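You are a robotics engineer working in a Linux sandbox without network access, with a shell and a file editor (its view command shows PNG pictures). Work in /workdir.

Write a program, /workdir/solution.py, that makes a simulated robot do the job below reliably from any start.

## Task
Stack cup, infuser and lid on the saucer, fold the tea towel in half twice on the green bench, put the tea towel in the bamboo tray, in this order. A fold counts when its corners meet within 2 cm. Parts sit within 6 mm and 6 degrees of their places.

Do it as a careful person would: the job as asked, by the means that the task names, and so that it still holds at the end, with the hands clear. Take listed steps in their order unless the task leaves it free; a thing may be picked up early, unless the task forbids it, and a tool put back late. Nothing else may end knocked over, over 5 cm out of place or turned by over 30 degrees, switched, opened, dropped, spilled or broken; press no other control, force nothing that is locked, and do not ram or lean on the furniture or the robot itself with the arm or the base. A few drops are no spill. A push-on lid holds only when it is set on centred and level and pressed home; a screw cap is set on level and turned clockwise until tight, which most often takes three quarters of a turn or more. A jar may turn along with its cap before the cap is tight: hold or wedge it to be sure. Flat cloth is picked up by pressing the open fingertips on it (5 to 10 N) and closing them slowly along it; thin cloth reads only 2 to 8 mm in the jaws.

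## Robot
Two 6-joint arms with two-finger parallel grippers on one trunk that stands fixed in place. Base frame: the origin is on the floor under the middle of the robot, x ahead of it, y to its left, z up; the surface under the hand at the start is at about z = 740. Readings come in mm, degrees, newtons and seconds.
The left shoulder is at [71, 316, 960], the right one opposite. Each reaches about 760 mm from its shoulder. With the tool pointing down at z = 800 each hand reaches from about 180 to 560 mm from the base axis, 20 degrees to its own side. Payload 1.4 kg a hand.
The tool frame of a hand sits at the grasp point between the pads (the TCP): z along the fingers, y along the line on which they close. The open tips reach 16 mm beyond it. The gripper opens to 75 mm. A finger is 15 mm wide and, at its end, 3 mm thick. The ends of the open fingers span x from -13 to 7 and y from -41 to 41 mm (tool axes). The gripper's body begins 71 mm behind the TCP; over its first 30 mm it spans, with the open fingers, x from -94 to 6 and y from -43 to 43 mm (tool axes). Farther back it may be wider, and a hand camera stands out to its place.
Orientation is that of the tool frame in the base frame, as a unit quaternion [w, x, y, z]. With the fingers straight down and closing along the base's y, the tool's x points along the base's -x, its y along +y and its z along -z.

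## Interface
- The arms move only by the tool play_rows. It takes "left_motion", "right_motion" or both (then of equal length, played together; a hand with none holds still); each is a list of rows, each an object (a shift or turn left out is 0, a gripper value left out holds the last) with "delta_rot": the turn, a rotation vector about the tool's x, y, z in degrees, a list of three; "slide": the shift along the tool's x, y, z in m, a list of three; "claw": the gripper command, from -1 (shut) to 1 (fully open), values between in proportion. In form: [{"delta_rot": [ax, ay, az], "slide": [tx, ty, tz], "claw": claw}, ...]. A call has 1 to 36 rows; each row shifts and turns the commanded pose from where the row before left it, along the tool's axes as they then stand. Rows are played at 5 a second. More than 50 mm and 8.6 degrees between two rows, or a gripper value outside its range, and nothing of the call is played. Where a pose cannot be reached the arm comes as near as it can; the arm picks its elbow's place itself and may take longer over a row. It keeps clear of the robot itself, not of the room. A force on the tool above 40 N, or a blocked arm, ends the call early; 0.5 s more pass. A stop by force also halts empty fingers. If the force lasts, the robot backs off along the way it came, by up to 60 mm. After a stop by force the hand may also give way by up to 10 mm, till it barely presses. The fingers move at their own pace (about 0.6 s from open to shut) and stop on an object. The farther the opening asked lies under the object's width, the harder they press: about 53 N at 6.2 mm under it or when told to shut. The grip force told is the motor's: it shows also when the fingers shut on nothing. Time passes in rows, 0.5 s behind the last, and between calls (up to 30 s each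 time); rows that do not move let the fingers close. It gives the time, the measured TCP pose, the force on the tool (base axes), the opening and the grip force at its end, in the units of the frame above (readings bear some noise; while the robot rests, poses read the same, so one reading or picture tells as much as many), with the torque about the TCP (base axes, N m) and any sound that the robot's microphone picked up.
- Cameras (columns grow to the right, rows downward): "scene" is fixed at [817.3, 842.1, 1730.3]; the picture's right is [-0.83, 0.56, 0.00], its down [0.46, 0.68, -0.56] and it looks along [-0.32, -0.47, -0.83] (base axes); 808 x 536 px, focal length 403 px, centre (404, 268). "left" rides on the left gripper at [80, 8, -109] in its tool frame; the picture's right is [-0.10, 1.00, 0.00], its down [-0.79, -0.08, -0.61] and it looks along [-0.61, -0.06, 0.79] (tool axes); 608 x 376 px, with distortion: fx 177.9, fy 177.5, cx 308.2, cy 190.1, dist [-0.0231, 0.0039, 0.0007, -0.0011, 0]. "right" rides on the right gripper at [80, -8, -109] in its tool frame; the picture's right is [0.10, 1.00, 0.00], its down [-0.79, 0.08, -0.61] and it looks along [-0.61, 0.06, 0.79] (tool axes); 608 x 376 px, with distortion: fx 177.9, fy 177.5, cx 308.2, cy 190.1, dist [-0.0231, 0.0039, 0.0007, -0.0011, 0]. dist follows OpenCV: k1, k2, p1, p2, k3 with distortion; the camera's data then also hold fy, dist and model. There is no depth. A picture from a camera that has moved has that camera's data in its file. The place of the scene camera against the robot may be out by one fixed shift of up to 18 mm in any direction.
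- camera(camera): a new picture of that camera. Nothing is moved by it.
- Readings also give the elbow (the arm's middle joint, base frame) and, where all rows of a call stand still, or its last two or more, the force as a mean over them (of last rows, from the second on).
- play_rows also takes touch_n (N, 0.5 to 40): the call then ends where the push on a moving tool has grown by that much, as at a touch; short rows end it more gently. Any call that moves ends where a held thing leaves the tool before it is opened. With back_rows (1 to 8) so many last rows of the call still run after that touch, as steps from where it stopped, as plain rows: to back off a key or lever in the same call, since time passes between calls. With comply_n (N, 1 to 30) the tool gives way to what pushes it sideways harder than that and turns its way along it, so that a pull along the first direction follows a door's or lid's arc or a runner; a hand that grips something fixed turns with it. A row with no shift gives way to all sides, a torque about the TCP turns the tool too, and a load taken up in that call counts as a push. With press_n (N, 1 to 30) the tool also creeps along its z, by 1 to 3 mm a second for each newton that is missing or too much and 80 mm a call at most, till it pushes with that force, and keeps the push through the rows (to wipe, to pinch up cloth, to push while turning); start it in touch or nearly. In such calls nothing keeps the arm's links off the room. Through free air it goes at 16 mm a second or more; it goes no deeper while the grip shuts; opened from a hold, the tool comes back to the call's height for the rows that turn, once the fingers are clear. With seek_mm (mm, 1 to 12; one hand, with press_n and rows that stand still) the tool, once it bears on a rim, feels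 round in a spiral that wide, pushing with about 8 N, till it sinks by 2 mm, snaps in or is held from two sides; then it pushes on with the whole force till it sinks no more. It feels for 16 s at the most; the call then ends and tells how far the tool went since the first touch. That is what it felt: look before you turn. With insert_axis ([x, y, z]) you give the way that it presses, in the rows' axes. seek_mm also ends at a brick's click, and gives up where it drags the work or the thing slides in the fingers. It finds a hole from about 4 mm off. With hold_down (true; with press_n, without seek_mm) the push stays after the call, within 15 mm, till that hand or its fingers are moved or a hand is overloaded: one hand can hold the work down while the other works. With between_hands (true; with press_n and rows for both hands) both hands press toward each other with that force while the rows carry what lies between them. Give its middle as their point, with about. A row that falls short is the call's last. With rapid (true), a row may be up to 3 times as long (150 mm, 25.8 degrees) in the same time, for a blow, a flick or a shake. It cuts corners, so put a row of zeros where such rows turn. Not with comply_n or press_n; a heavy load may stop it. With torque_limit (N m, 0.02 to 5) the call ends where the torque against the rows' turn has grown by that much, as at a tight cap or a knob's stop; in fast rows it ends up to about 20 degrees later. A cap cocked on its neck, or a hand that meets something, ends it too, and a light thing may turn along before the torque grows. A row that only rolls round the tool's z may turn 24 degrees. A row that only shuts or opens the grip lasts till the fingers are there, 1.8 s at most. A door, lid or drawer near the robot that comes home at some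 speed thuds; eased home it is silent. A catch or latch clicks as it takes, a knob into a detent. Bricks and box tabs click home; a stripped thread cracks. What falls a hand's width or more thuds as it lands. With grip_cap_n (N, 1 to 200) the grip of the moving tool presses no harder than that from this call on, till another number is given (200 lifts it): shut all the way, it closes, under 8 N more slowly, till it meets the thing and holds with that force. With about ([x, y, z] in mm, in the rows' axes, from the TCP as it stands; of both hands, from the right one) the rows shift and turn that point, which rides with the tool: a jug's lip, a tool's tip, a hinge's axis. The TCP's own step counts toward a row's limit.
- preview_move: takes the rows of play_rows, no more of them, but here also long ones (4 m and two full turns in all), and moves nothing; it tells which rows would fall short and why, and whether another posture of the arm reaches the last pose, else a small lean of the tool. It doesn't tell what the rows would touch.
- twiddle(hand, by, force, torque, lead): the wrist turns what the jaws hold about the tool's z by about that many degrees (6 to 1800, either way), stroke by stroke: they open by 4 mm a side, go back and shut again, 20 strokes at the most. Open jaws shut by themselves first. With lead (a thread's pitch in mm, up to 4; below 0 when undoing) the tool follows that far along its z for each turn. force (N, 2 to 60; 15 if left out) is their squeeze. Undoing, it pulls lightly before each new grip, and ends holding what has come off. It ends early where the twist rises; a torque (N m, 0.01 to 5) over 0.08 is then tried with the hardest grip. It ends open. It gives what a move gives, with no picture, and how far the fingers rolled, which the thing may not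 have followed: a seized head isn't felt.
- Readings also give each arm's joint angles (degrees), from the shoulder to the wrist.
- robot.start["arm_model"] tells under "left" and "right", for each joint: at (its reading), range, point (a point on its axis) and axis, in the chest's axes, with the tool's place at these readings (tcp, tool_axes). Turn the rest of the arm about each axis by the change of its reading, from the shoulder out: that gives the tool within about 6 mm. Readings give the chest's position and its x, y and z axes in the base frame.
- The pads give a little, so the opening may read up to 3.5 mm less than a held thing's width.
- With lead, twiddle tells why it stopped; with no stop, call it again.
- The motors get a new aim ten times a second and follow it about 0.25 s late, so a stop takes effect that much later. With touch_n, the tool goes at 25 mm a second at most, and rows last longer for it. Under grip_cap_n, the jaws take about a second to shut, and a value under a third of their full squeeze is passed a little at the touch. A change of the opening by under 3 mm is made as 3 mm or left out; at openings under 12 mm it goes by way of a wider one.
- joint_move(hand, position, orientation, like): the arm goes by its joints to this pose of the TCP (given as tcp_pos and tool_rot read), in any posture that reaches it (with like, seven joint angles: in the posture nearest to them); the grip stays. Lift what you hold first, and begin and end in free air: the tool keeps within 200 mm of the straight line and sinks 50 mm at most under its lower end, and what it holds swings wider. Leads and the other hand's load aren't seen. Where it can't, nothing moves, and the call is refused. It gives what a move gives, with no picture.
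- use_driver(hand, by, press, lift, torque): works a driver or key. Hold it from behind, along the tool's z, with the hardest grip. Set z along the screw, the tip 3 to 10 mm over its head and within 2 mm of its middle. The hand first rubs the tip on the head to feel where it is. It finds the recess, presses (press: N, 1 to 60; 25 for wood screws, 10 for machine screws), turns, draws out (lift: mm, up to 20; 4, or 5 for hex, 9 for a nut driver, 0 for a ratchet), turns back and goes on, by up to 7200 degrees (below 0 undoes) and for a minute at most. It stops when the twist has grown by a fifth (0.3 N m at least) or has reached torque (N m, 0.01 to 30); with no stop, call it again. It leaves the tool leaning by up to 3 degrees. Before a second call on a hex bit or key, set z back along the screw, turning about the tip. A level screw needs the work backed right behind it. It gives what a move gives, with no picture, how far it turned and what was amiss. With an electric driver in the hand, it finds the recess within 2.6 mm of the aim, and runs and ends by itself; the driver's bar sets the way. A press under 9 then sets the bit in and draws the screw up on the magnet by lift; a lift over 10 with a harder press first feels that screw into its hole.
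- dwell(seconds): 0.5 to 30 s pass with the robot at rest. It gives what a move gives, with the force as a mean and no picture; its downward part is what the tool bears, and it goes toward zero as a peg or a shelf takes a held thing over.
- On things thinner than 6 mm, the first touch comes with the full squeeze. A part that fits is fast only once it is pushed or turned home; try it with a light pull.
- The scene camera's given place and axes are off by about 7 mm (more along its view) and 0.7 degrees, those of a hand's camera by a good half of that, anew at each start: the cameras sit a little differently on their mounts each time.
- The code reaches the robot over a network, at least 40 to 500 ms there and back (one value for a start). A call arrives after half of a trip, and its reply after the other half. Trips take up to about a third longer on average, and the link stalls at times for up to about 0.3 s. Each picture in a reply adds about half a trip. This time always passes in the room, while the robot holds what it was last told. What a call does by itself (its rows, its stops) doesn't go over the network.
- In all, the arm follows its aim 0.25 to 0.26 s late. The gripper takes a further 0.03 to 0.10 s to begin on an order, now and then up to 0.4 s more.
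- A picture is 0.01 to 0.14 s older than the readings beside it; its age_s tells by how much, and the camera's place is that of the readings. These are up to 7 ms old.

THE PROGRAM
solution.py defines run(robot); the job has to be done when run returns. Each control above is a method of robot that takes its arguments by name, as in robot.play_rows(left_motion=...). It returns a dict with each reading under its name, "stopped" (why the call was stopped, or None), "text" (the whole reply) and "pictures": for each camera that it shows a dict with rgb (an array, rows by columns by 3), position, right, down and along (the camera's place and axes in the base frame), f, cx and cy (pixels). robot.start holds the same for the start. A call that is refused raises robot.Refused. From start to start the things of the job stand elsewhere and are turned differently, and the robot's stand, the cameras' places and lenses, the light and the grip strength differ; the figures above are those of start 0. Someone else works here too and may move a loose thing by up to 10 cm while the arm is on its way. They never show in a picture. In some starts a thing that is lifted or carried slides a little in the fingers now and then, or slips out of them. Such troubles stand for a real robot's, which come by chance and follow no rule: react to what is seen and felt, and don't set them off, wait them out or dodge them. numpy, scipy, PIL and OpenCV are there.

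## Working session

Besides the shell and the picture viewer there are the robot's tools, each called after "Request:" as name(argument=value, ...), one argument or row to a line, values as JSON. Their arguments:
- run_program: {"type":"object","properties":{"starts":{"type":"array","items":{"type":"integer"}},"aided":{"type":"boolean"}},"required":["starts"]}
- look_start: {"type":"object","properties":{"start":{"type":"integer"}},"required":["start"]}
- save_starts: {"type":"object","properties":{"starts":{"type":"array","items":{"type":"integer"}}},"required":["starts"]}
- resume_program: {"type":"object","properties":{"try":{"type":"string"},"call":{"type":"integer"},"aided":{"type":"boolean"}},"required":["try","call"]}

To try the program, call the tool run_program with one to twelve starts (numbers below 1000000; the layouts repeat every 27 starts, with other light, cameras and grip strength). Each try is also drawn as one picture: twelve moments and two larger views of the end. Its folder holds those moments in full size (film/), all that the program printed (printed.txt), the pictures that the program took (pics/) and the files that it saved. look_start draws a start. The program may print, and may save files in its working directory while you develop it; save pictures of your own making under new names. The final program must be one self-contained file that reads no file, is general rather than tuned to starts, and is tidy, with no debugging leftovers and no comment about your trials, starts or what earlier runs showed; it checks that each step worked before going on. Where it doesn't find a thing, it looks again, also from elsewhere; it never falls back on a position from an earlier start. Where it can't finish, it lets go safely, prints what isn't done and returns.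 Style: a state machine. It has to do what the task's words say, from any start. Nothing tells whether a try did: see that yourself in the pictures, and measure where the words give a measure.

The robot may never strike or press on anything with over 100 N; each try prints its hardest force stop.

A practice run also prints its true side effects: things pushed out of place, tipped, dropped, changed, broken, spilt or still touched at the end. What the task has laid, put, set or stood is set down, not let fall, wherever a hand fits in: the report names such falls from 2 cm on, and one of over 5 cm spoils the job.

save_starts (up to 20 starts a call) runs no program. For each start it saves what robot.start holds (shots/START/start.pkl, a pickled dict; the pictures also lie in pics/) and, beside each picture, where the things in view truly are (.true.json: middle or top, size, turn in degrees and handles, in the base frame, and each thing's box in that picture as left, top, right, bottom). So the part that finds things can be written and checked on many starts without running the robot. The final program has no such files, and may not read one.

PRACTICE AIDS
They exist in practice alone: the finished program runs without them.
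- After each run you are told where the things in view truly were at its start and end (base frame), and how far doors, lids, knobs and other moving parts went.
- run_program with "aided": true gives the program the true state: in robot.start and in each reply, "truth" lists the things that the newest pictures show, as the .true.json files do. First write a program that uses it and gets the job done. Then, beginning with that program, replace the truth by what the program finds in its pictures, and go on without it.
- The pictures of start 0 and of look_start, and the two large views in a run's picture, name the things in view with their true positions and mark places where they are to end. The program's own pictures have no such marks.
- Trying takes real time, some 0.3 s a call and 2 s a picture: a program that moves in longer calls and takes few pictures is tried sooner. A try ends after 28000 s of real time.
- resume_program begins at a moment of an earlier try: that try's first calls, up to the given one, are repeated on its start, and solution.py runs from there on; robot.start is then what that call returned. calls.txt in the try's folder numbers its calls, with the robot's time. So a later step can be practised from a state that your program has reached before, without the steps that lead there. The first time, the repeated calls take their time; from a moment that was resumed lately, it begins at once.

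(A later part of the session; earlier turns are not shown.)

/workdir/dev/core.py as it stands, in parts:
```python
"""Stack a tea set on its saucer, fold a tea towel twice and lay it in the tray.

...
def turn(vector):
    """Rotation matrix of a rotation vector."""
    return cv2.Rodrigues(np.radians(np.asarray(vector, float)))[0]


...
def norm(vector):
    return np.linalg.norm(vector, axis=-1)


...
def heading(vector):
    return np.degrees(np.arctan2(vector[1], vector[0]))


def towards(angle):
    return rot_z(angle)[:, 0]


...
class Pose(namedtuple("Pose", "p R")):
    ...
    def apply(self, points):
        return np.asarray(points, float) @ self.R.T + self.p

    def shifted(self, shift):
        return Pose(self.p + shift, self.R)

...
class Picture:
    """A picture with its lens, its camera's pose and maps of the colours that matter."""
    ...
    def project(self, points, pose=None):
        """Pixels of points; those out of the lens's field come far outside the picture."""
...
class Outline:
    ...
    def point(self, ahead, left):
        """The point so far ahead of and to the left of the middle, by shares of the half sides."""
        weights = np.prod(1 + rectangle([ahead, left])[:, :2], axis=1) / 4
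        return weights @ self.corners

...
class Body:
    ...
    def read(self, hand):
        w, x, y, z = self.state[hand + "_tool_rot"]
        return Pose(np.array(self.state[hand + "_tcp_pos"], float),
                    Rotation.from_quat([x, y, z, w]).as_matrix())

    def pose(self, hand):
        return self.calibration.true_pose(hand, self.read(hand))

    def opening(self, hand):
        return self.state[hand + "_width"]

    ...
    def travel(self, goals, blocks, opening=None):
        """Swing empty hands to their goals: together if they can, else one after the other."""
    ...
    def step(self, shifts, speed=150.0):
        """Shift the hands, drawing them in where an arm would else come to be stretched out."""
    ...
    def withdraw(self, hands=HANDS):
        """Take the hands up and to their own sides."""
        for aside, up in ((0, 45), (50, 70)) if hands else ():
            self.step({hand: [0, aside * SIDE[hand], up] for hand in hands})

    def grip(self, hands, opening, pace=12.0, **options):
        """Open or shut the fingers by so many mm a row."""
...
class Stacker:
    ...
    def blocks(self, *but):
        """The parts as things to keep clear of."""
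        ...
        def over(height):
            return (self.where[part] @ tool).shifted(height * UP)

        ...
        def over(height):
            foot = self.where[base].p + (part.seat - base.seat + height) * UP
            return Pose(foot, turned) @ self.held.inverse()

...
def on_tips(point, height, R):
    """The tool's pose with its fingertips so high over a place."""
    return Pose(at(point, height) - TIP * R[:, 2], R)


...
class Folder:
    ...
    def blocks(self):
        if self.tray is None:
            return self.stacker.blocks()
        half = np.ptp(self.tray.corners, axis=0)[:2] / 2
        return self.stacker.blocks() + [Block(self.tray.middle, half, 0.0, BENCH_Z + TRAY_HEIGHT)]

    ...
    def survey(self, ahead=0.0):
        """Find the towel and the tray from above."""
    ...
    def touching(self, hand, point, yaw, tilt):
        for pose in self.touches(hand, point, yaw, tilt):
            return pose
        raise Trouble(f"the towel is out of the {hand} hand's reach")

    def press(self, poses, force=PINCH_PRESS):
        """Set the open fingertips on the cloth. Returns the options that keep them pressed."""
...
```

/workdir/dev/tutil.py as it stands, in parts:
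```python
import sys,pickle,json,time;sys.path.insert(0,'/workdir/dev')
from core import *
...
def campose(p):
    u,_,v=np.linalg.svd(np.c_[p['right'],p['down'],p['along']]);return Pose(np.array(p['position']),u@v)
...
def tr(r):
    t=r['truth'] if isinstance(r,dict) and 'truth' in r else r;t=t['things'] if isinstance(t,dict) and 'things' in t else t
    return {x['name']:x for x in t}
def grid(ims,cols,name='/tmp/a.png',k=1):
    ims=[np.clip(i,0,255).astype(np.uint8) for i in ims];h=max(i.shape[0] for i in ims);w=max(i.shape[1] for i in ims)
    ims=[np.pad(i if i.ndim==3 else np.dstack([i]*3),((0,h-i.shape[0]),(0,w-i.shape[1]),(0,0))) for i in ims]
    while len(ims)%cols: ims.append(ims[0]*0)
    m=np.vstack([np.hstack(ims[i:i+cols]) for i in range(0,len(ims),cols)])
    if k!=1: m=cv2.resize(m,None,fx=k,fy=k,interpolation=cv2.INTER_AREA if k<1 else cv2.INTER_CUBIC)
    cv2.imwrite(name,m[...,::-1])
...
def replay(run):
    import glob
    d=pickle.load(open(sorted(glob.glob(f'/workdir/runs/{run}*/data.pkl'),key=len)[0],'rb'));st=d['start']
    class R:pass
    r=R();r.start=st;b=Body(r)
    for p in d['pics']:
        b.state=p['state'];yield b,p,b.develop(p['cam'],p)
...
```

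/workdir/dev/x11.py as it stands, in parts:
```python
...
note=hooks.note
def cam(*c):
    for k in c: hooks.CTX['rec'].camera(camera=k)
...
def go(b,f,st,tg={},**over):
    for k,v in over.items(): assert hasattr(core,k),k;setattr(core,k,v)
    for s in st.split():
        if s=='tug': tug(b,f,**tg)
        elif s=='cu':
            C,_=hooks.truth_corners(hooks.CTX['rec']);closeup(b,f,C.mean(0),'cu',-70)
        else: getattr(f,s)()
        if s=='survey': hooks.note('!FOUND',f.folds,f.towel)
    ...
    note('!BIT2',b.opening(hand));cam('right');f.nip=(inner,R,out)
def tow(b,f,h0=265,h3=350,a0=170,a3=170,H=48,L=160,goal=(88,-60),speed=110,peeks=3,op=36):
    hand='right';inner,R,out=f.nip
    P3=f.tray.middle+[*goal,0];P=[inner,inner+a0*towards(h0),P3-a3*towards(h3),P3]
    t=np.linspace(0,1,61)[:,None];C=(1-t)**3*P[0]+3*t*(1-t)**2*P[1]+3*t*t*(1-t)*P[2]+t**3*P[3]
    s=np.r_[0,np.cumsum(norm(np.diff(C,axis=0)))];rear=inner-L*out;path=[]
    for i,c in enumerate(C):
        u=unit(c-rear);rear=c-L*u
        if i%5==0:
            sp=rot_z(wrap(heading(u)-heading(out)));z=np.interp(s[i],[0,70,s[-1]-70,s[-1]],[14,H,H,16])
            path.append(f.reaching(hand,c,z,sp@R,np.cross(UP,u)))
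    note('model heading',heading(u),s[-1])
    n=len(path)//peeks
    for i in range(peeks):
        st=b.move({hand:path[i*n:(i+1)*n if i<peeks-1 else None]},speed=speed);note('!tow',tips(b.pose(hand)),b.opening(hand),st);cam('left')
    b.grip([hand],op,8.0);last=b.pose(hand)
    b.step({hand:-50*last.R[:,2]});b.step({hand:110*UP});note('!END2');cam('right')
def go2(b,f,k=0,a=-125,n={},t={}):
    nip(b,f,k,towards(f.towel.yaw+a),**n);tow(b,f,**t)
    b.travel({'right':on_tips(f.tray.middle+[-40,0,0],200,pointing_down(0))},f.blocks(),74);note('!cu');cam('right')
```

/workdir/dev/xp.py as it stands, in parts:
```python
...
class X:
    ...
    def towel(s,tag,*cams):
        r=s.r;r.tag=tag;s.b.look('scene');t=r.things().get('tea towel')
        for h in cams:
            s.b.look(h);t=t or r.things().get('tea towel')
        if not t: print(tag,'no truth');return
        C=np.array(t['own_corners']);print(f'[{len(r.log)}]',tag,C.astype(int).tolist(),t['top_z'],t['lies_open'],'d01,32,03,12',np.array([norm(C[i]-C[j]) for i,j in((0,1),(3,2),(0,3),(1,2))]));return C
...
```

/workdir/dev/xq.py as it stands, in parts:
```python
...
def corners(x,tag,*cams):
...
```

```bash
cd /workdir; cat runs/134_start17/notes.txt | cut -c1-220; cat > /tmp/f.py <<'E'
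# f RUNS cams tags cols : full (flipped) hand pictures, scene crops
import sys,glob;sys.path.insert(0,'/workdir/dev')
from tutil import *
ims=[]
for run in sys.argv[1].split(','):
    d=pickle.load(open(sorted(glob.glob(f'/workdir/runs/{run}*/data.pkl'),key=len)[0],'rb'))
    for p in d['pics']:
        if p['cam'][0] not in sys.argv[2] or p['tag'] not in sys.argv[3].split(','): continue
        im=np.clip(np.array(p['rgb'])*1.3,0,255).astype(np.uint8);t=tr(p['truth']).get('tea towel') if p['truth'] else None
        c=Picture(p,campose(p)).project(np.array([t['centre']]))[0].astype(int) if t else np.array([300,188])
        w,h=(72,54) if p['cam']=='scene' else (140,105) if p['cam']=='right' else (92,69)
        c=np.clip(c,0,[im.shape[1],im.shape[0]])
        im=np.pad(im,((200,200),(200,200),(0,0)))[c[1]+200-h:c[1]+200+h,c[0]+200-w:c[0]+200+w]
        if p['cam']!='scene': im=im[::-1,::-1]
        im=cv2.resize(np.ascontiguousarray(im),(300,225),interpolation=cv2.INTER_CUBIC)
        cv2.putText(im,f"{run} {p['cam'][0]}{p['call']} {p['tag']}",(5,14),0,.45,(255,255,0),1);ims.append(im)
grid(ims,int(sys.argv[4]))
E
python3 /tmp/f.py 134 lr BIT2,tow,END2,cu 3
```

```text
[121 130] corner [336.0,-163.7,740.0]
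[126 137] pressed [-0.2,0.2,-1.4]
[127 142] !BIT2 4.80 || GAP 19.3 [[-6,9,-2],[0,0,2],[3,-8,0],[2,-1,-1]] at [482,-158,743] top 766.0
[129 142] model heading -58.27 384.11
[130 145] !tow [355.6,-237.4,784.4] 4.50 None || GAP 18.9 [[-5,9,-1],[-2,-4,3],[5,-7,0],[2,1,-1]] at [477,-247,742] top 804.0
[133 148] !tow [364.6,-354.8,789.9] 4.50 None || GAP 69.9 [[-21,25,12],[16,-28,-14],[17,-17,-14],[-12,20,15]] at [460,-283,760] top 810.0
[136 151] !tow [486.3,-429.4,757.3] 4.50 None || GAP 53.8 [[-26,1,-1],[27,-7,0],[19,1,-1],[-20,5,1]] at [510,-309,747] top 795.0
[141 156] !END2 || GAP 54.8 [[-27,1,-1],[27,-7,0],[20,1,-1],[-21,5,1]] at [511,-309,747] top 795.0
[145 158] !cu || GAP 54.8 [[-27,1,-1],[27,-7,0],[20,1,-1],[-21,5,1]] at [511,-309,747] top 795.0
```

View /tmp/a.png

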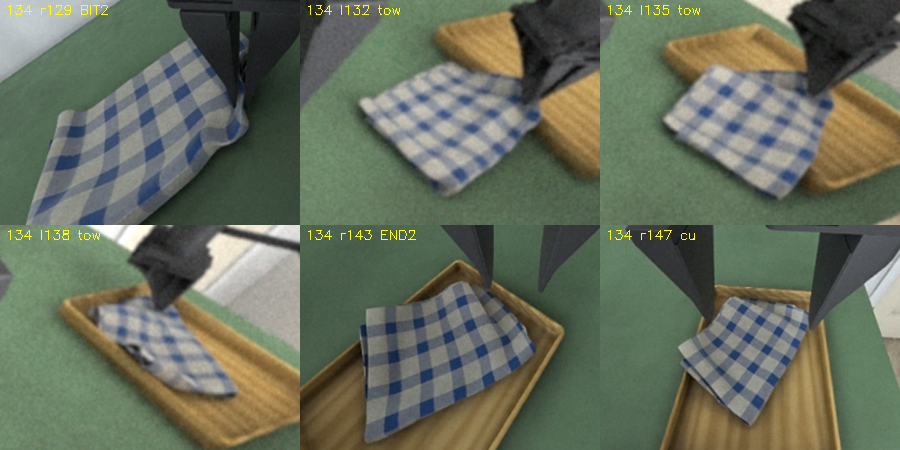

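```bash
cd /workdir
for r in 110 111 119 120 121 122; do echo == $r; head -1 runs/${r}_*/printed.txt | cut -c1-300; cat runs/${r}_*/notes.txt | cut -c1-200; done; sed -n '/def drag/,$p' dev/x8.py; python3 /tmp/f.py 119,121 lrs "$(python3 - <<'E'
import pickle,glob
print(','.join({p['tag'] for r in ('119','121') for p in pickle.load(open(glob.glob(f'/workdir/runs/{r}_*/data.pkl')[0],'rb'))['pics']}))
E
)" 6
```

```text
== 110
VARIANT dict(run='106_start8',call=235,do='carry',d=50,h=4,F=12)
[237 243] skew right 0 0
[245 252] pressed [-1.0,-0.1,-3.0]
== 111
VARIANT dict(run='106_start8',call=235,do='carry',d=50,h=7,F=8,lean=30,drag=50)
[237 243] skew right 0 0
[246 253] pressed [0.5,0.8,-2.0]
== 119
VARIANT dict(run='098_start17',call=120,at=123,do='drag')
[127 126] tray [398,-371] yaw -0.1 d[299,299] w[223,224]
[127 126] towel [393,-17] yaw -4.1 d[159,162] w[222,256] || GAP 17.1 [[1,8,-2],[5,4,2],[2,-7,3],[-8,-5,-2]] at [469,93,743] top 773.0
[128 126] skew right 0 0
[135 136] pressed [-0.4,0.6,-3.1]
== 120
VARIANT dict(run='098_start17',call=120,at=123,do='drag',hc=60,d=48,h=6,F=9)
[127 126] tray [398,-371] yaw -0.1 d[299,299] w[223,224]
[127 126] towel [393,-17] yaw -3.8 d[160,161] w[221,257] || GAP 17.1 [[1,8,-2],[5,4,2],[2,-7,3],[-8,-5,-2]] at [469,93,743] top 773.0
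[128 126] skew right 0 0
[135 136] pressed [-1.2,0.9,-2.5]
== 121
VARIANT dict(run='098_start17',call=120,at=123,do='drag',d=60,h=2.5,F=14,hc=110,over=((70,115),(120,105),(140,70)),low=35,check=1)
[127 126] tray [398,-371] yaw -0.1 d[299,299] w[223,224]
[127 126] towel [393,-17] yaw -3.8 d[160,161] w[221,257] || GAP 17.1 [[1,8,-2],[5,4,2],[2,-7,3],[-8,-5,-2]] at [469,93,743] top 773.0
[128 126] skew right 0 0
[137 138] pressed [-1.3,0.5,-3.0]
== 122
VARIANT dict(run='098_start17',call=120,at=123,do='drag',d=60,h=4,F=14,hc=85,over=((70,85),(120,72)),low=40,dx=-45,check=1)
[127 126] tray [398,-372] yaw -0.1 d[299,300] w[224,223]
[127 126] towel [393,-17] yaw -3.8 d[160,161] w[220,257] || GAP 17.1 [[1,8,-2],[5,4,2],[2,-7,3],[-8,-5,-2]] at [469,93,743] top 773.0
[128 126] skew right 0 0
[136 137] pressed [0.2,-0.5,-3.2]
def drag(b,f,d=55,h=4,F=12,hc=90,low=25,margin=8,at_x=0,sq=0,speed=80,opn=22,over=((55,76),(105,37)),dx=0,check=0):
    hooks.CTX['peek']=None;hand='right';core.PINCH_PRESS=F;core.BITE_HEIGHT=h;f.tray=None
    f.withdraw();f.survey();show('start');t=f.towel;print(hooks.fmt(t),hooks.fmt(f.tray))
    P,inw=t.side(at_x,-1);out=-inw;R=f.touching(hand,P,t.yaw,0).R;W0=min(74,d+16)
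    b.travel({hand:f.bite_pose(P-d*out,out,R,W0).shifted(75*UP)},f.blocks(),W0)
    P=t.fit([b.look(hand)],'cloth',5.,4.).side(at_x,-1)[0];inner=P-d*out
    pressing=f.press({hand:f.bite_pose(inner,out,R,W0).shifted(2*UP)})
    for _ in range(5):
        W=np.linspace(b.opening(hand),sq,1+max(2,int(b.opening(hand)/4)));Q=[f.bite_pose(inner,out,R,max(w,6)) for w in W]
        if not b.play({hand:list(map(row,Q,Q[1:],W[1:]))+[{}]*2},**pressing): break
    show('bit','right')
    wall=f.tray.corners[2:,1].mean();L=t.widths.mean()-d
    end=np.array([np.clip(inner[0],f.tray.middle[0]-45,f.tray.middle[0]+45)+dx,wall-6-margin-L,0])
    def pose(y,z):
        k=np.clip((y-inner[1])/(wall-60-inner[1]),0,1);s=rot_z(-k*t.yaw);return f.reaching(hand,[inner[0]+k*(end[0]-inner[0]),y],z,s@R,towards(0))
    if check: b.lead({hand:[pose(inner[1]+5,45)]},speed=speed);show('up','right')
    b.lead({hand:[pose(inner[1],30+20*check),pose(inner[1]-15,.75*hc),pose(min(wall+45,inner[1]-30),hc),pose(wall-20,hc)]},speed=speed);show('rim','right')
    b.lead({hand:[pose(wall-s,z) for s,z in over]},speed=speed);show('in','right')
    b.lead({hand:[pose(end[1]+15,low),pose(end[1],14)]},speed=speed);show('laid','right')
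    b.grip([hand],opn,6.);last=b.pose(hand)
    b.move({hand:[last.shifted(60*UP),last.shifted([-30,40,170])]},speed=120);show('end','right')
def run(robot): launch(robot,globals())
```

View /tmp/a.png

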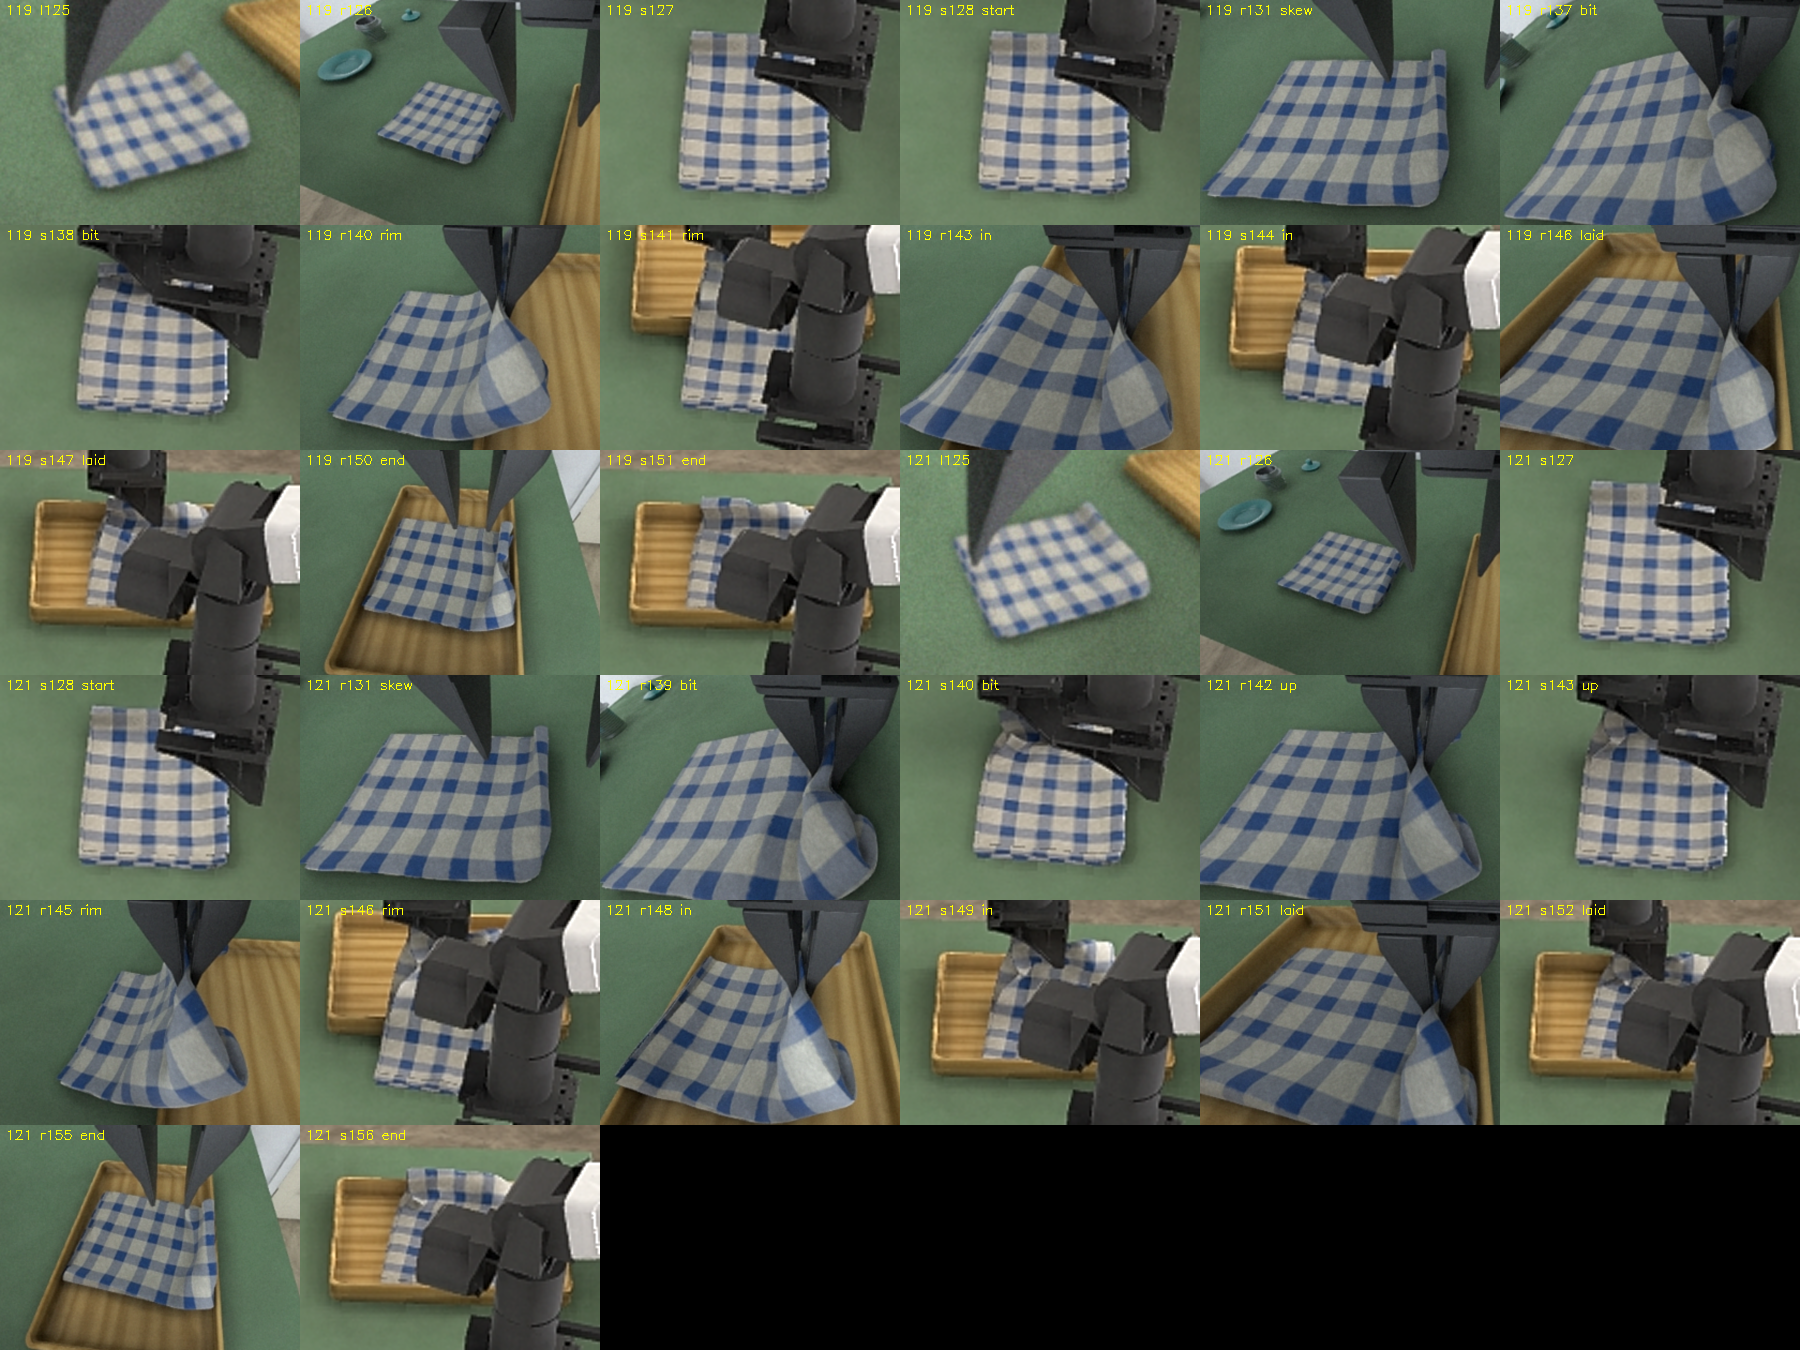

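```bash
cd /workdir; for r in 108 109 110 111 112 113 114 119 120 121 122; do echo == $r; cat runs/${r}_*/printed.txt | cut -c1-200; done
```

```text
== 108
VARIANT dict(run='106_start8',call=235,do='carry',corner=1,mode='y',d=40,h=4,F=12,side=38,drag=10,fwd=0)
P [459,-178,740] [459,-178,740]
bit GAP 38.6 [[-13,4,-10],[8,-1,22],[2,-2,-4],[2,-1,-10]] at [482,-155,750] top 773.0 w 7.8 257.4
L 224 leans [20,12,4,0,0,0,0] [20,12,4,0,0,0,0]
hang GAP 256.3 [[-12,-13,-176],[3,8,78],[5,3,52],[5,1,46]] at [402,-44,974] top 1053.0 w 7.5 261.6
laid GAP 170.1 [[80,96,-12],[-21,-36,24],[-28,-29,-5],[-32,-32,-8]] at [324,-457,760] top 811.0 w 6.8 270.5
end GAP 181.2 [[92,98,-1],[-31,-35,4],[-30,-29,-1],[-31,-33,-3]] at [312,-459,749] top 807.0 w 39.6 275.8
== 109
VARIANT dict(run='106_start8',call=235,do='carry',corner=1,mode='diag',d=60,h=4,F=14,drag=10,fwd=0)
P [496,-175,740] [497,-175,740]
bit GAP 17.7 [[-6,-5,-2],[8,4,4],[0,0,0],[-1,0,-2]] at [459,-137,752] top 771.0 w 5.5 258.7
L 217 leans [24,16,8,0,0,0,0] [24,16,8,0,0,0,0]
hang GAP 16.8 [[-4,-4,-4],[6,5,6],[-2,-1,1],[0,0,-3]] at [375,-34,1012] top 1033.0 w 4.9 262.8
laid GAP 15.8 [[-4,5,-2],[5,-7,3],[-1,2,1],[-1,1,-3]] at [313,-451,765] top 780.0 w 4.9 271.5
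end GAP 21.6 [[-2,8,3],[2,-13,0],[-4,-4,-3],[3,8,0]] at [291,-467,757] top 773.0 w 40.0 282.1
== 110
VARIANT dict(run='106_start8',call=235,do='carry',d=50,h=4,F=12)
P [328,40,740] [327,44,740]
bit GAP 15.1 [[-10,4,-1],[5,4,1],[1,-4,1],[3,-3,0]] at [485,-166,742] top 767.0 w 4.5 261.3
L 224 leans [-4,0,0,0,0,0,0] [9,0,0,0,0,0,0]
hang GAP 48.4 [[-24,3,-4],[20,-8,10],[6,2,2],[-1,4,-8]] at [449,-64,788] top 1040.0 w 4.2 265.5
laid GAP 43.4 [[-9,22,-1],[12,-16,-1],[5,-9,-1],[-7,2,3]] at [298,-462,747] top 801.0 w 4.3 275.7
end GAP 43.4 [[-9,22,-1],[12,-16,-1],[4,-9,-1],[-7,2,3]] at [298,-462,747] top 795.0 w 40.3 281.4
== 111
VARIANT dict(run='106_start8',call=235,do='carry',d=50,h=7,F=8,lean=30,drag=50)
P [328,40,740] [327,44,740]
bit GAP 15.7 [[-10,4,-1],[4,4,1],[1,-5,1],[4,-4,0]] at [488,-172,742] top 767.0 w 4.2 262.5
L 224 leans [-8,0,3,12,24,22,18] [11,0,3,12,24,22,18]
hang GAP 84.4 [[-38,7,-5],[39,-19,14],[-1,5,-4],[1,8,-5]] at [452,-74,784] top 1032.0 w 3.6 266.7
laid GAP 55.4 [[-11,32,0],[8,-20,0],[-2,-7,2],[4,-4,0]] at [276,-470,746] top 777.0 w 3.8 276.9
end GAP 55.4 [[-11,32,0],[8,-20,-1],[-2,-7,1],[5,-4,-1]] at [275,-470,747] top 774.0 w 39.8 282.8
== 112
VARIANT dict(run='106_start8',call=235,do='carry',corner=1,d=60,h=4,F=14,drag=0,fwd=-5,endh=48,opn=70,pace=14)
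P [496,-175,740] [497,-175,740]
bit GAP 15.9 [[-6,-4,-1],[7,3,5],[0,1,-1],[-2,0,-2]] at [457,-137,752] top 770.0 w 4.2 253.9
L 217 leans [24,16,4,0,0,0,0] [24,16,4,0,0,0,0]
laid GAP 15.3 [[-4,5,-2],[4,-7,5],[0,0,-1],[-1,2,-3]] at [318,-449,800] top 817.0 w 4.0 265.9
open GAP 38.3 [[-9,19,-2],[7,-16,4],[0,-11,0],[2,7,-2]] at [273,-465,748] top 772.0 w 69.9 269.1
end GAP 38.3 [[-9,19,-2],[7,-16,4],[0,-11,0],[2,7,-2]] at [273,-465,748] top 772.0 w 69.9 272.3
== 113
VARIANT dict(run='106_start8',call=235,do='carry',corner=1,d=60,h=2.5,F=14,drag=10,fwd=0,endh=28,lean=35,opn=60,pace=10)
P [496,-174,740] [497,-175,740]
bit GAP 15.3 [[-5,-4,0],[7,5,2],[0,1,0],[-3,-1,-2]] at [460,-136,752] top 772.0 w 4.2 256.0
L 217 leans [24,16,7,14,28,35,35] [24,16,7,14,28,35,35]
laid GAP 15.9 [[-3,6,-1],[3,-9,2],[0,1,0],[1,2,-2]] at [312,-456,772] top 789.0 w 3.9 267.9
open GAP 21.0 [[0,8,0],[0,-13,2],[-3,-2,-2],[3,7,0]] at [296,-463,756] top 779.0 w 59.8 270.9
end GAP 23.3 [[3,7,5],[-3,-12,-5],[-5,-1,-5],[6,7,5]] at [293,-463,751] top 779.0 w 59.9 274.3
== 114
VARIANT dict(run='106_start8',call=235,do='carry',corner=1,d=50,h=4,F=14,drag=10,fwd=0,endh=30,opn=70,pace=30)
P [496,-175,740] [497,-175,740]
bit GAP 20.8 [[-4,-6,-8],[8,5,5],[-2,-1,3],[-1,1,1]] at [463,-145,748] top 766.0 w 4.5 259.6
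L 226 leans [28,16,8,0,0,0,0] [28,16,8,0,0,0,0]
laid GAP 165.7 [[76,93,-24],[-21,-37,10],[-27,-28,8],[-27,-29,5]] at [337,-428,770] top 810.0 w 4.3 271.9
open GAP 192.3 [[98,101,-2],[-32,-39,4],[-39,-35,-2],[-28,-26,0]] at [316,-436,748] top 807.0 w 70.3 274.7
end GAP 193.0 [[98,101,-2],[-32,-39,4],[-39,-35,-2],[-27,-26,0]] at [315,-436,748] top 807.0 w 70.3 277.8
== 119
VARIANT dict(run='098_start17',call=120,at=123,do='drag')
start GAP 17.1 [[1,8,-2],[5,4,2],[2,-7,3],[-8,-5,-2]] at [469,93,743] top 773.0 w 48.0 126.5
[393,-17] yaw -4.1 d[159,162] w[222,256] [398,-371] yaw -0.1 d[299,299] w[223,224]
bit GAP 16.6 [[1,8,-2],[5,3,2],[2,-7,2],[-8,-5,-2]] at [469,83,744] top 774.0 w 8.1 140.4
rim GAP 17.5 [[2,9,-2],[6,4,2],[1,-7,2],[-9,-5,-2]] at [476,-137,744] top 860.0 w 3.3 145.2
in GAP 21.6 [[1,6,-4],[5,1,0],[4,-9,8],[-11,1,-4]] at [474,-214,746] top 816.0 w 3.3 148.1
laid GAP 19.7 [[2,5,-2],[5,2,2],[3,-11,3],[-10,3,-2]] at [473,-277,748] top 797.0 w 3.3 150.9
end GAP 21.8 [[1,6,-2],[5,3,2],[4,-12,3],[-11,4,-2]] at [472,-278,748] top 792.0 w 21.6 156.1
== 120
VARIANT dict(run='098_start17',call=120,at=123,do='drag',hc=60,d=48,h=6,F=9)
start GAP 17.1 [[1,8,-2],[5,4,2],[2,-7,3],[-8,-5,-2]] at [469,93,743] top 773.0 w 48.0 126.5
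[393,-17] yaw -3.8 d[160,161] w[221,257] [398,-371] yaw -0.1 d[299,299] w[223,224]
bit GAP 19.6 [[2,9,-2],[6,5,2],[2,-10,3],[-9,-4,-2]] at [470,97,743] top 775.0 w 6.6 144.9
rim GAP 99.0 [[-23,43,-2],[26,-26,2],[23,-45,4],[-26,27,-2]] at [444,-63,744] top 825.0 w 6.3 149.6
in GAP 132.4 [[-40,51,-2],[42,-33,0],[39,-54,6],[-41,36,-2]] at [430,-142,744] top 809.0 w 6.3 152.2
laid GAP 132.0 [[-34,40,-10],[46,-29,14],[44,-48,5],[-56,38,-10]] at [425,-239,751] top 791.0 w 6.3 155.0
end GAP 131.2 [[-34,39,-10],[46,-29,14],[44,-48,4],[-56,37,-10]] at [425,-240,750] top 790.0 w 22.5 169.2
== 121
VARIANT dict(run='098_start17',call=120,at=123,do='drag',d=60,h=2.5,F=14,hc=110,over=((70,115),(120,105),(140,70)),low=35,check=1)
start GAP 17.1 [[1,8,-2],[5,4,2],[2,-7,3],[-8,-5,-2]] at [469,93,743] top 773.0 w 48.0 126.5
[393,-17] yaw -3.8 d[160,161] w[221,257] [398,-371] yaw -0.1 d[299,299] w[223,224]
bit GAP 17.9 [[2,8,-2],[6,4,2],[2,-8,3],[-9,-5,-2]] at [473,89,743] top 783.0 w 6.6 142.7
up GAP 17.9 [[2,8,-2],[6,4,2],[2,-7,3],[-9,-5,-2]] at [475,90,743] top 828.0 w 3.3 144.8
rim GAP 17.0 [[3,8,-2],[6,3,2],[1,-8,3],[-9,-4,-2]] at [481,-177,743] top 902.0 w 3.3 149.4
in GAP 21.7 [[3,3,2],[7,1,2],[4,-8,-4],[-14,3,1]] at [481,-268,759] top 862.0 w 3.3 152.6
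laid GAP 29.5 [[2,6,-2],[6,1,1],[5,-15,2],[-14,8,-2]] at [478,-283,748] top 805.0 w 3.3 155.0
end GAP 29.3 [[2,6,-2],[6,1,0],[5,-14,2],[-14,8,-2]] at [478,-283,748] top 792.0 w 21.9 160.4
== 122
VARIANT dict(run='098_start17',call=120,at=123,do='drag',d=60,h=4,F=14,hc=85,over=((70,85),(120,72)),low=40,dx=-45,check=1)
start GAP 17.1 [[1,8,-2],[5,4,2],[2,-7,3],[-8,-5,-2]] at [469,93,743] top 773.0 w 48.0 126.5
[393,-17] yaw -3.8 d[160,161] w[220,257] [398,-372] yaw -0.1 d[299,300] w[224,223]
bit GAP 17.9 [[2,8,-2],[6,4,2],[2,-8,2],[-9,-5,-2]] at [469,82,744] top 777.0 w 8.4 141.7
up GAP 17.0 [[2,9,-2],[5,4,2],[2,-7,3],[-9,-5,-2]] at [472,93,743] top 822.0 w 6.9 143.9
rim GAP 20.7 [[3,10,-2],[6,2,2],[1,-10,3],[-9,-2,-2]] at [440,-137,743] top 862.0 w 6.9 148.3
in GAP 51.5 [[2,8,-9],[9,-7,1],[8,-18,16],[-19,18,-9]] at [428,-222,750] top 851.0 w 6.9 151.2
laid GAP 44.9 [[0,7,6],[9,1,-6],[11,-15,-12],[-21,8,11]] at [424,-272,761] top 792.0 w 7.2 154.0
end GAP 44.4 [[0,7,6],[9,1,-6],[11,-14,-12],[-21,7,11]] at [424,-272,761] top 787.0 w 22.2 158.5
```

```bash
cd /workdir; python3 - <<'E'
import numpy as np
tw=lambda a:np.array([np.cos(np.radians(a)),np.sin(np.radians(a))])
for inner,h,h0,h3,a0,a3,goal in (((345,-85),231,255,360,220,190,(95,-68)),((345,-85),231,260,350,220,190,(95,-68)),((345,-85),231,270,350,260,170,(95,-70)),((300,-130),265,275,350,200,170,(95,-70))):
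    inner=np.array(inner,float);P3=np.array([398,-371.])+goal;P=[inner,inner+a0*tw(h0),P3-a3*tw(h3),P3]
    t=np.linspace(0,1,61)[:,None];C=(1-t)**3*P[0]+3*t*(1-t)**2*P[1]+3*t*t*(1-t)*P[2]+t**3*P[3]
    rear=inner-160*tw(h);o=[]
    for i,c in enumerate(C):
        u=(c-rear)/np.linalg.norm(c-rear);rear=c-160*u
        if i%10==0:o.append((c.round().tolist(),round(np.degrees(np.arctan2(u[1],u[0]))%360),(c-228*u).round().tolist()))
    print(o)
E
python3 - <<'E'
import re
s=open('/workdir/dev/x11.py').read()
s=s.replace("z=np.interp(s[i],[0,70,s[-1]-70,s[-1]],[14,H,H,16])","z=np.interp(s[i],[0,100,s[-1]-fall,s[-1]-60,s[-1]],[14,H,H,min(H,50),16])").replace("peeks=3,op=36","peeks=3,op=36,fall=170")
s=s.replace("def go2(b,f,k=0,a=-125,n={},t={}):\n","def go2(b,f,k=0,a=-125,n={},t={},sv=0):\n    if sv: f.tray=None;f.folds=2;b.withdraw();f.survey()\n")
open('/workdir/dev/x11.py','w').write(s)
E
echo "dict(run='098_start17',call=120,at=123,do='go2',sv=1,t=dict(h0=260,h3=355,a0=230,a3=190,goal=(95,-68),H=105,peeks=4))" > dev/queue.txt
```

```text
[([345.0, -85.0], 231, [488.0, 92.0]), ([323.0, -185.0], 243, [426.0, 19.0]), ([316.0, -271.0], 252, [385.0, -54.0]), ([326.0, -342.0], 262, [359.0, -116.0]), ([358.0, -394.0], 274, [343.0, -167.0]), ([412.0, -428.0], 290, [333.0, -214.0]), ([493.0, -439.0], 313, [339.0, -271.0])]
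[([345.0, -85.0], 231, [488.0, 92.0]), ([330.0, -184.0], 245, [428.0, 22.0]), ([325.0, -266.0], 253, [391.0, -47.0]), ([335.0, -331.0], 262, [368.0, -105.0]), ([363.0, -381.0], 273, [352.0, -153.0]), ([414.0, -416.0], 288, [342.0, -200.0]), ([493.0, -439.0], 309, [350.0, -261.0])]
[([345.0, -85.0], 231, [488.0, 92.0]), ([344.0, -200.0], 250, [423.0, 14.0]), ([346.0, -286.0], 259, [391.0, -63.0]), ([356.0, -349.0], 265, [375.0, -122.0]), ([380.0, -393.0], 274, [364.0, -166.0]), ([424.0, -422.0], 287, [356.0, -205.0]), ([493.0, -441.0], 306, [358.0, -257.0])]
[([300.0, -130.0], 265, [320.0, 97.0]), ([309.0, -220.0], 269, [311.0, 8.0]), ([321.0, -293.0], 273, [308.0, -65.0]), ([340.0, -349.0], 278, [308.0, -123.0]), ([372.0, -392.0], 286, [309.0, -173.0]), ([422.0, -422.0], 298, [313.0, -221.0]), ([493.0, -441.0], 314, [333.0, -278.0])]
```

Request:
resume_program(
  try="098_start17",
  call=120,
  aided=true,
)

```text
start 17: the program ran to its end; ended at 168 s after 40 calls; force stops 0; side effects: none; picture: runs/135_start17/film.png
truly, at the start (base frame, mm): saucer middle [460.0, 343.0, 748.0], turned -80.0 degrees; infuser cup middle [242.0, 377.0, 776.0], turned 62.0 degrees; steel infuser middle [599.0, 383.0, 769.0], turned 141.0 degrees; cup lid middle [731.0, 358.0, 755.0], turned 56.0 degrees; tea towel middle [378.0, -3.0, 741.0], its own corners [[230.0, -234.0, 741.0], [540.0, -228.0, 741.0], [529.0, 230.0, 741.0], [215.0, 221.0, 743.0]], 99% lying open; green bench top [545.0, 0.0, 740.0], turned -90.0 degrees; linen tray top [395.0, -370.0, 745.0], turned -90.0 degrees; bamboo tray middle [395.0, -370.0, 755.0], turned -90.0 degrees
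truly, at the end (base frame, mm): saucer middle [460.0, 343.0, 748.0], turned -80.0 degrees; infuser cup middle [242.0, 377.0, 776.0], turned 62.0 degrees; steel infuser middle [599.0, 383.0, 769.0], turned 141.0 degrees; cup lid middle [731.0, 358.0, 755.0], turned 56.0 degrees; tea towel middle [426.0, -372.0, 751.0], its own corners [[326.0, -274.0, 747.0], [342.0, -268.0, 750.0], [360.0, -279.0, 751.0], [334.0, -282.0, 746.0]], 26% lying open; green bench top [545.0, 0.0, 740.0], turned -90.0 degrees; linen tray top [395.0, -370.0, 745.0], turned -90.0 degrees; bamboo tray middle [395.0, -370.0, 755.0], turned -90.0 degrees
VARIANT dict(run='098_start17',call=120,at=123,do='go2',sv=1,t=dict(h0=260,h3=355,a0=230,a3=190,goal=(95,-68),H=105,peeks=4))
[137 147] !BIT2 3.90 || GAP 19.7 [[2,9,-2],[5,4,2],[1,-10,3],[-8,-4,-2]] at [472,95,743] top 773.0
[154 164] !END2 || GAP 34.6 [[-15,2,-2],[1,8,2],[20,-3,2],[-6,-6,-2]] at [343,-276,748] top 781.0
```

```bash
cd /workdir; cat runs/135_start17/notes.txt | cut -c1-220; python3 /tmp/f.py 135 lr BIT2,tow,END2,cu 4
```

```text
[127 126] tray [398,-371] yaw -0.0 d[299,299] w[223,224]
[127 126] towel [393,-17] yaw -4.0 d[160,161] w[222,256] || GAP 17.1 [[1,8,-2],[5,4,2],[2,-7,3],[-8,-5,-2]] at [469,93,743] top 773.0
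[130 130] corner [313.0,-116.7,740.0]
[136 138] pressed [0.3,0.7,-2.2]
[137 147] !BIT2 3.90 || GAP 19.7 [[2,9,-2],[5,4,2],[1,-10,3],[-8,-4,-2]] at [472,95,743] top 773.0
[139 147] model heading -49.52 465.23
[140 150] !tow [327.3,-181.9,842.6] 3.90 None || GAP 27.7 [[2,12,-2],[6,5,2],[-1,-15,3],[-7,-2,-2]] at [423,-47,743] top 869.0
[143 153] !tow [326.1,-308.1,846.0] 3.90 None || GAP 27.4 [[-4,11,-2],[3,7,2],[6,-14,3],[-6,-5,-2]] at [358,-136,743] top 873.0
[146 155] !tow [360.9,-386.7,832.6] 3.90 None || GAP 36.7 [[-9,13,-2],[7,4,-1],[12,-16,6],[-10,-1,-2]] at [364,-199,743] top 859.0
[149 158] !tow [492.6,-438.9,756.4] 3.90 None || GAP 34.8 [[-15,2,-2],[1,8,2],[20,-4,2],[-6,-6,-2]] at [343,-276,748] top 783.0
[154 164] !END2 || GAP 34.6 [[-15,2,-2],[1,8,2],[20,-3,2],[-6,-6,-2]] at [343,-276,748] top 781.0
[158 167] !cu || GAP 34.6 [[-15,2,-2],[1,8,2],[20,-3,2],[-6,-6,-2]] at [343,-276,748] top 781.0
```

View /tmp/a.png

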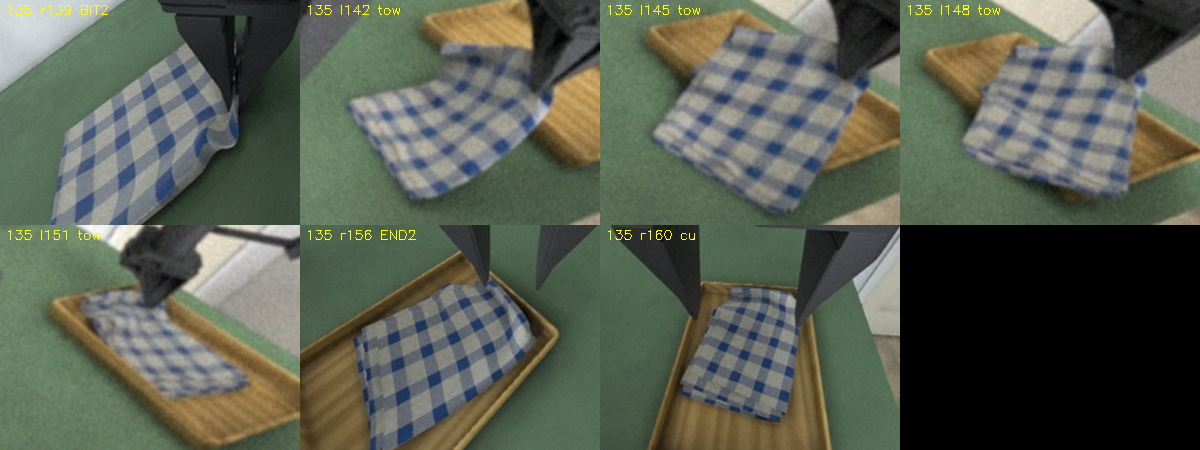

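```bash
cd /workdir
cat >> dev/x11.py <<'E'
def shear(b,f,pl=(-.25,.4),d=10,F=3,a=180,floor=0,hand='right',lean=8,W=70):
    way=towards(f.towel.yaw+a);P=f.towel.point(*pl)
    R=turn(-lean*np.cross(UP,way))@f.touching(hand,P,heading(way)-90,0).R
    side=np.sign(R[:,1]@way);pose=on_tips(P,floor+4,R).shifted(W/2*side*R[:,1])
    b.travel({hand:pose.shifted(40*UP)},f.blocks(),W)
    pr=f.press({hand:pose},F);tip=lambda:b.pose(hand).apply([0,-side*b.opening(hand)/2,TIP]);t0=tip();note('!down',t0-P)
    b.grip([hand],W-2*d,5.,**pr);note('!sheared',tip()-t0,b.opening(hand));cam('right')
    b.step({hand:40*UP},80);note('!SHEARED');cam('right')
def go3(b,f,sh,st='',**over):
    for k,v in over.items(): assert hasattr(core,k),k;setattr(core,k,v)
    for a in sh: shear(b,f,**a)
    if st: go(b,f,st)
E
echo "dict(run='131_start17',call=118,do='go3',sh=[dict(pl=(-.2,.55),d=10),dict(pl=(-.2,-.3),d=8)],st='bite put_in_tray')" > dev/queue.txt
```

```text
(no output)
```

Request:
resume_program(
  try="131_start17",
  call=118,
  aided=true,
)

```text
start 17: the program ran to its end; ended at 187 s after 47 calls; force stops 0; side effects: none; picture: runs/136_start17/film.png
truly, at the start (base frame, mm): saucer middle [460.0, 343.0, 748.0], turned -80.0 degrees; infuser cup middle [242.0, 377.0, 776.0], turned 62.0 degrees; steel infuser middle [599.0, 383.0, 769.0], turned 141.0 degrees; cup lid middle [731.0, 358.0, 755.0], turned 56.0 degrees; tea towel middle [378.0, -3.0, 741.0], its own corners [[230.0, -234.0, 741.0], [540.0, -228.0, 741.0], [529.0, 230.0, 741.0], [215.0, 221.0, 743.0]], 99% lying open; green bench top [545.0, 0.0, 740.0], turned -90.0 degrees; linen tray top [395.0, -370.0, 745.0], turned -90.0 degrees; bamboo tray middle [395.0, -370.0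, 755.0], turned -90.0 degrees
truly, at the end (base frame, mm): saucer middle [460.0, 343.0, 748.0], turned -80.0 degrees; infuser cup middle [242.0, 377.0, 776.0], turned 62.0 degrees; steel infuser middle [599.0, 383.0, 769.0], turned 141.0 degrees; cup lid middle [731.0, 358.0, 755.0], turned 56.0 degrees; tea towel middle [414.0, -353.0, 756.0], its own corners [[427.0, -168.0, 741.0], [291.0, -425.0, 766.0], [299.0, -430.0, 751.0], [310.0, -429.0, 746.0]], 35% lying open; green bench top [545.0, 0.0, 740.0], turned -90.0 degrees; linen tray top [395.0, -370.0, 745.0], turned -90.0 degrees; bamboo tray middle [395.0, -370.0, 755.0], turned -90.0 degrees
VARIANT dict(run='131_start17',call=118,do='go3',sh=[dict(pl=(-.2,.55),d=10),dict(pl=(-.2,-.3),d=8)],st='bite put_in_tray')
[128 140] !SHEARED || GAP 19.0 [[-7,7,-2],[2,3,2],[3,-8,0],[2,-1,-1]] at [487,-152,743] top 769.0
[141 152] !SHEARED || GAP 19.0 [[-6,7,-2],[0,2,3],[4,-8,0],[2,-1,-1]] at [483,-154,743] top 769.0
[155 169] !BITTEN 4.20 || GAP 42.6 [[-7,1,-12],[7,-8,27],[1,3,-5],[0,4,-10]] at [453,-125,754] top 781.0
[164 187] !END || [[430,-168,741],[294,-425,766],[302,-430,751],[313,-429,746]] top 789.0
```

```bash
cd /workdir; cat runs/136_start17/notes.txt | cut -c1-220; python3 /tmp/f.py 136 r sheared,SHEARED 4
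```

```text
[123 135] pressed [0.6,0.6,-0.0]
[123 135] !down [0.8,0.8,4.2] || GAP 19.0 [[-7,8,-2],[2,2,2],[3,-8,0],[2,-1,-1]] at [488,-156,743] top 765.0
[125 138] !sheared [-8.7,-0.0,-0.6] 49.20 || GAP 19.0 [[-7,7,-2],[2,2,2],[3,-9,0],[2,-1,-1]] at [487,-152,743] top 771.0
[128 140] !SHEARED || GAP 19.0 [[-7,7,-2],[2,3,2],[3,-8,0],[2,-1,-1]] at [487,-152,743] top 769.0
[136 148] pressed [0.1,-0.3,-0.2]
[136 148] !down [0.1,-0.2,3.9] || GAP 19.0 [[-7,8,-2],[2,2,2],[3,-8,0],[2,-1,-1]] at [487,-153,743] top 769.0
[138 150] !sheared [-7.2,-0.6,0.4] 53.10 || GAP 19.1 [[-6,7,-2],[-1,2,3],[4,-8,1],[2,-1,-1]] at [482,-153,743] top 770.0
[141 152] !SHEARED || GAP 19.0 [[-6,7,-2],[0,2,3],[4,-8,0],[2,-1,-1]] at [483,-154,743] top 769.0
[148 156] towel [405,-55] yaw 1.2 d[158,162] w[222,213] || GAP 19.0 [[-6,7,-2],[0,2,3],[4,-8,0],[2,-1,-1]] at [483,-154,743] top 769.0
[148 156] bite at [486.2,-161.8,740.0] [489.1,-162.1,740.0]
[154 164] pressed [0.1,-0.5,-3.5]
[155 169] !BITTEN 4.20 || GAP 42.6 [[-7,1,-12],[7,-8,27],[1,3,-5],[0,4,-10]] at [453,-125,754] top 781.0
[157 173] hang 3.90
[160 176] over 3.60
[161 182] laid 3.60
[162 184] !open || [[430,-168,741],[303,-420,781],[308,-427,761],[313,-429,747]] top 789.0
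[164 187] !END || [[430,-168,741],[294,-425,766],[302,-430,751],[313,-429,746]] top 789.0
```

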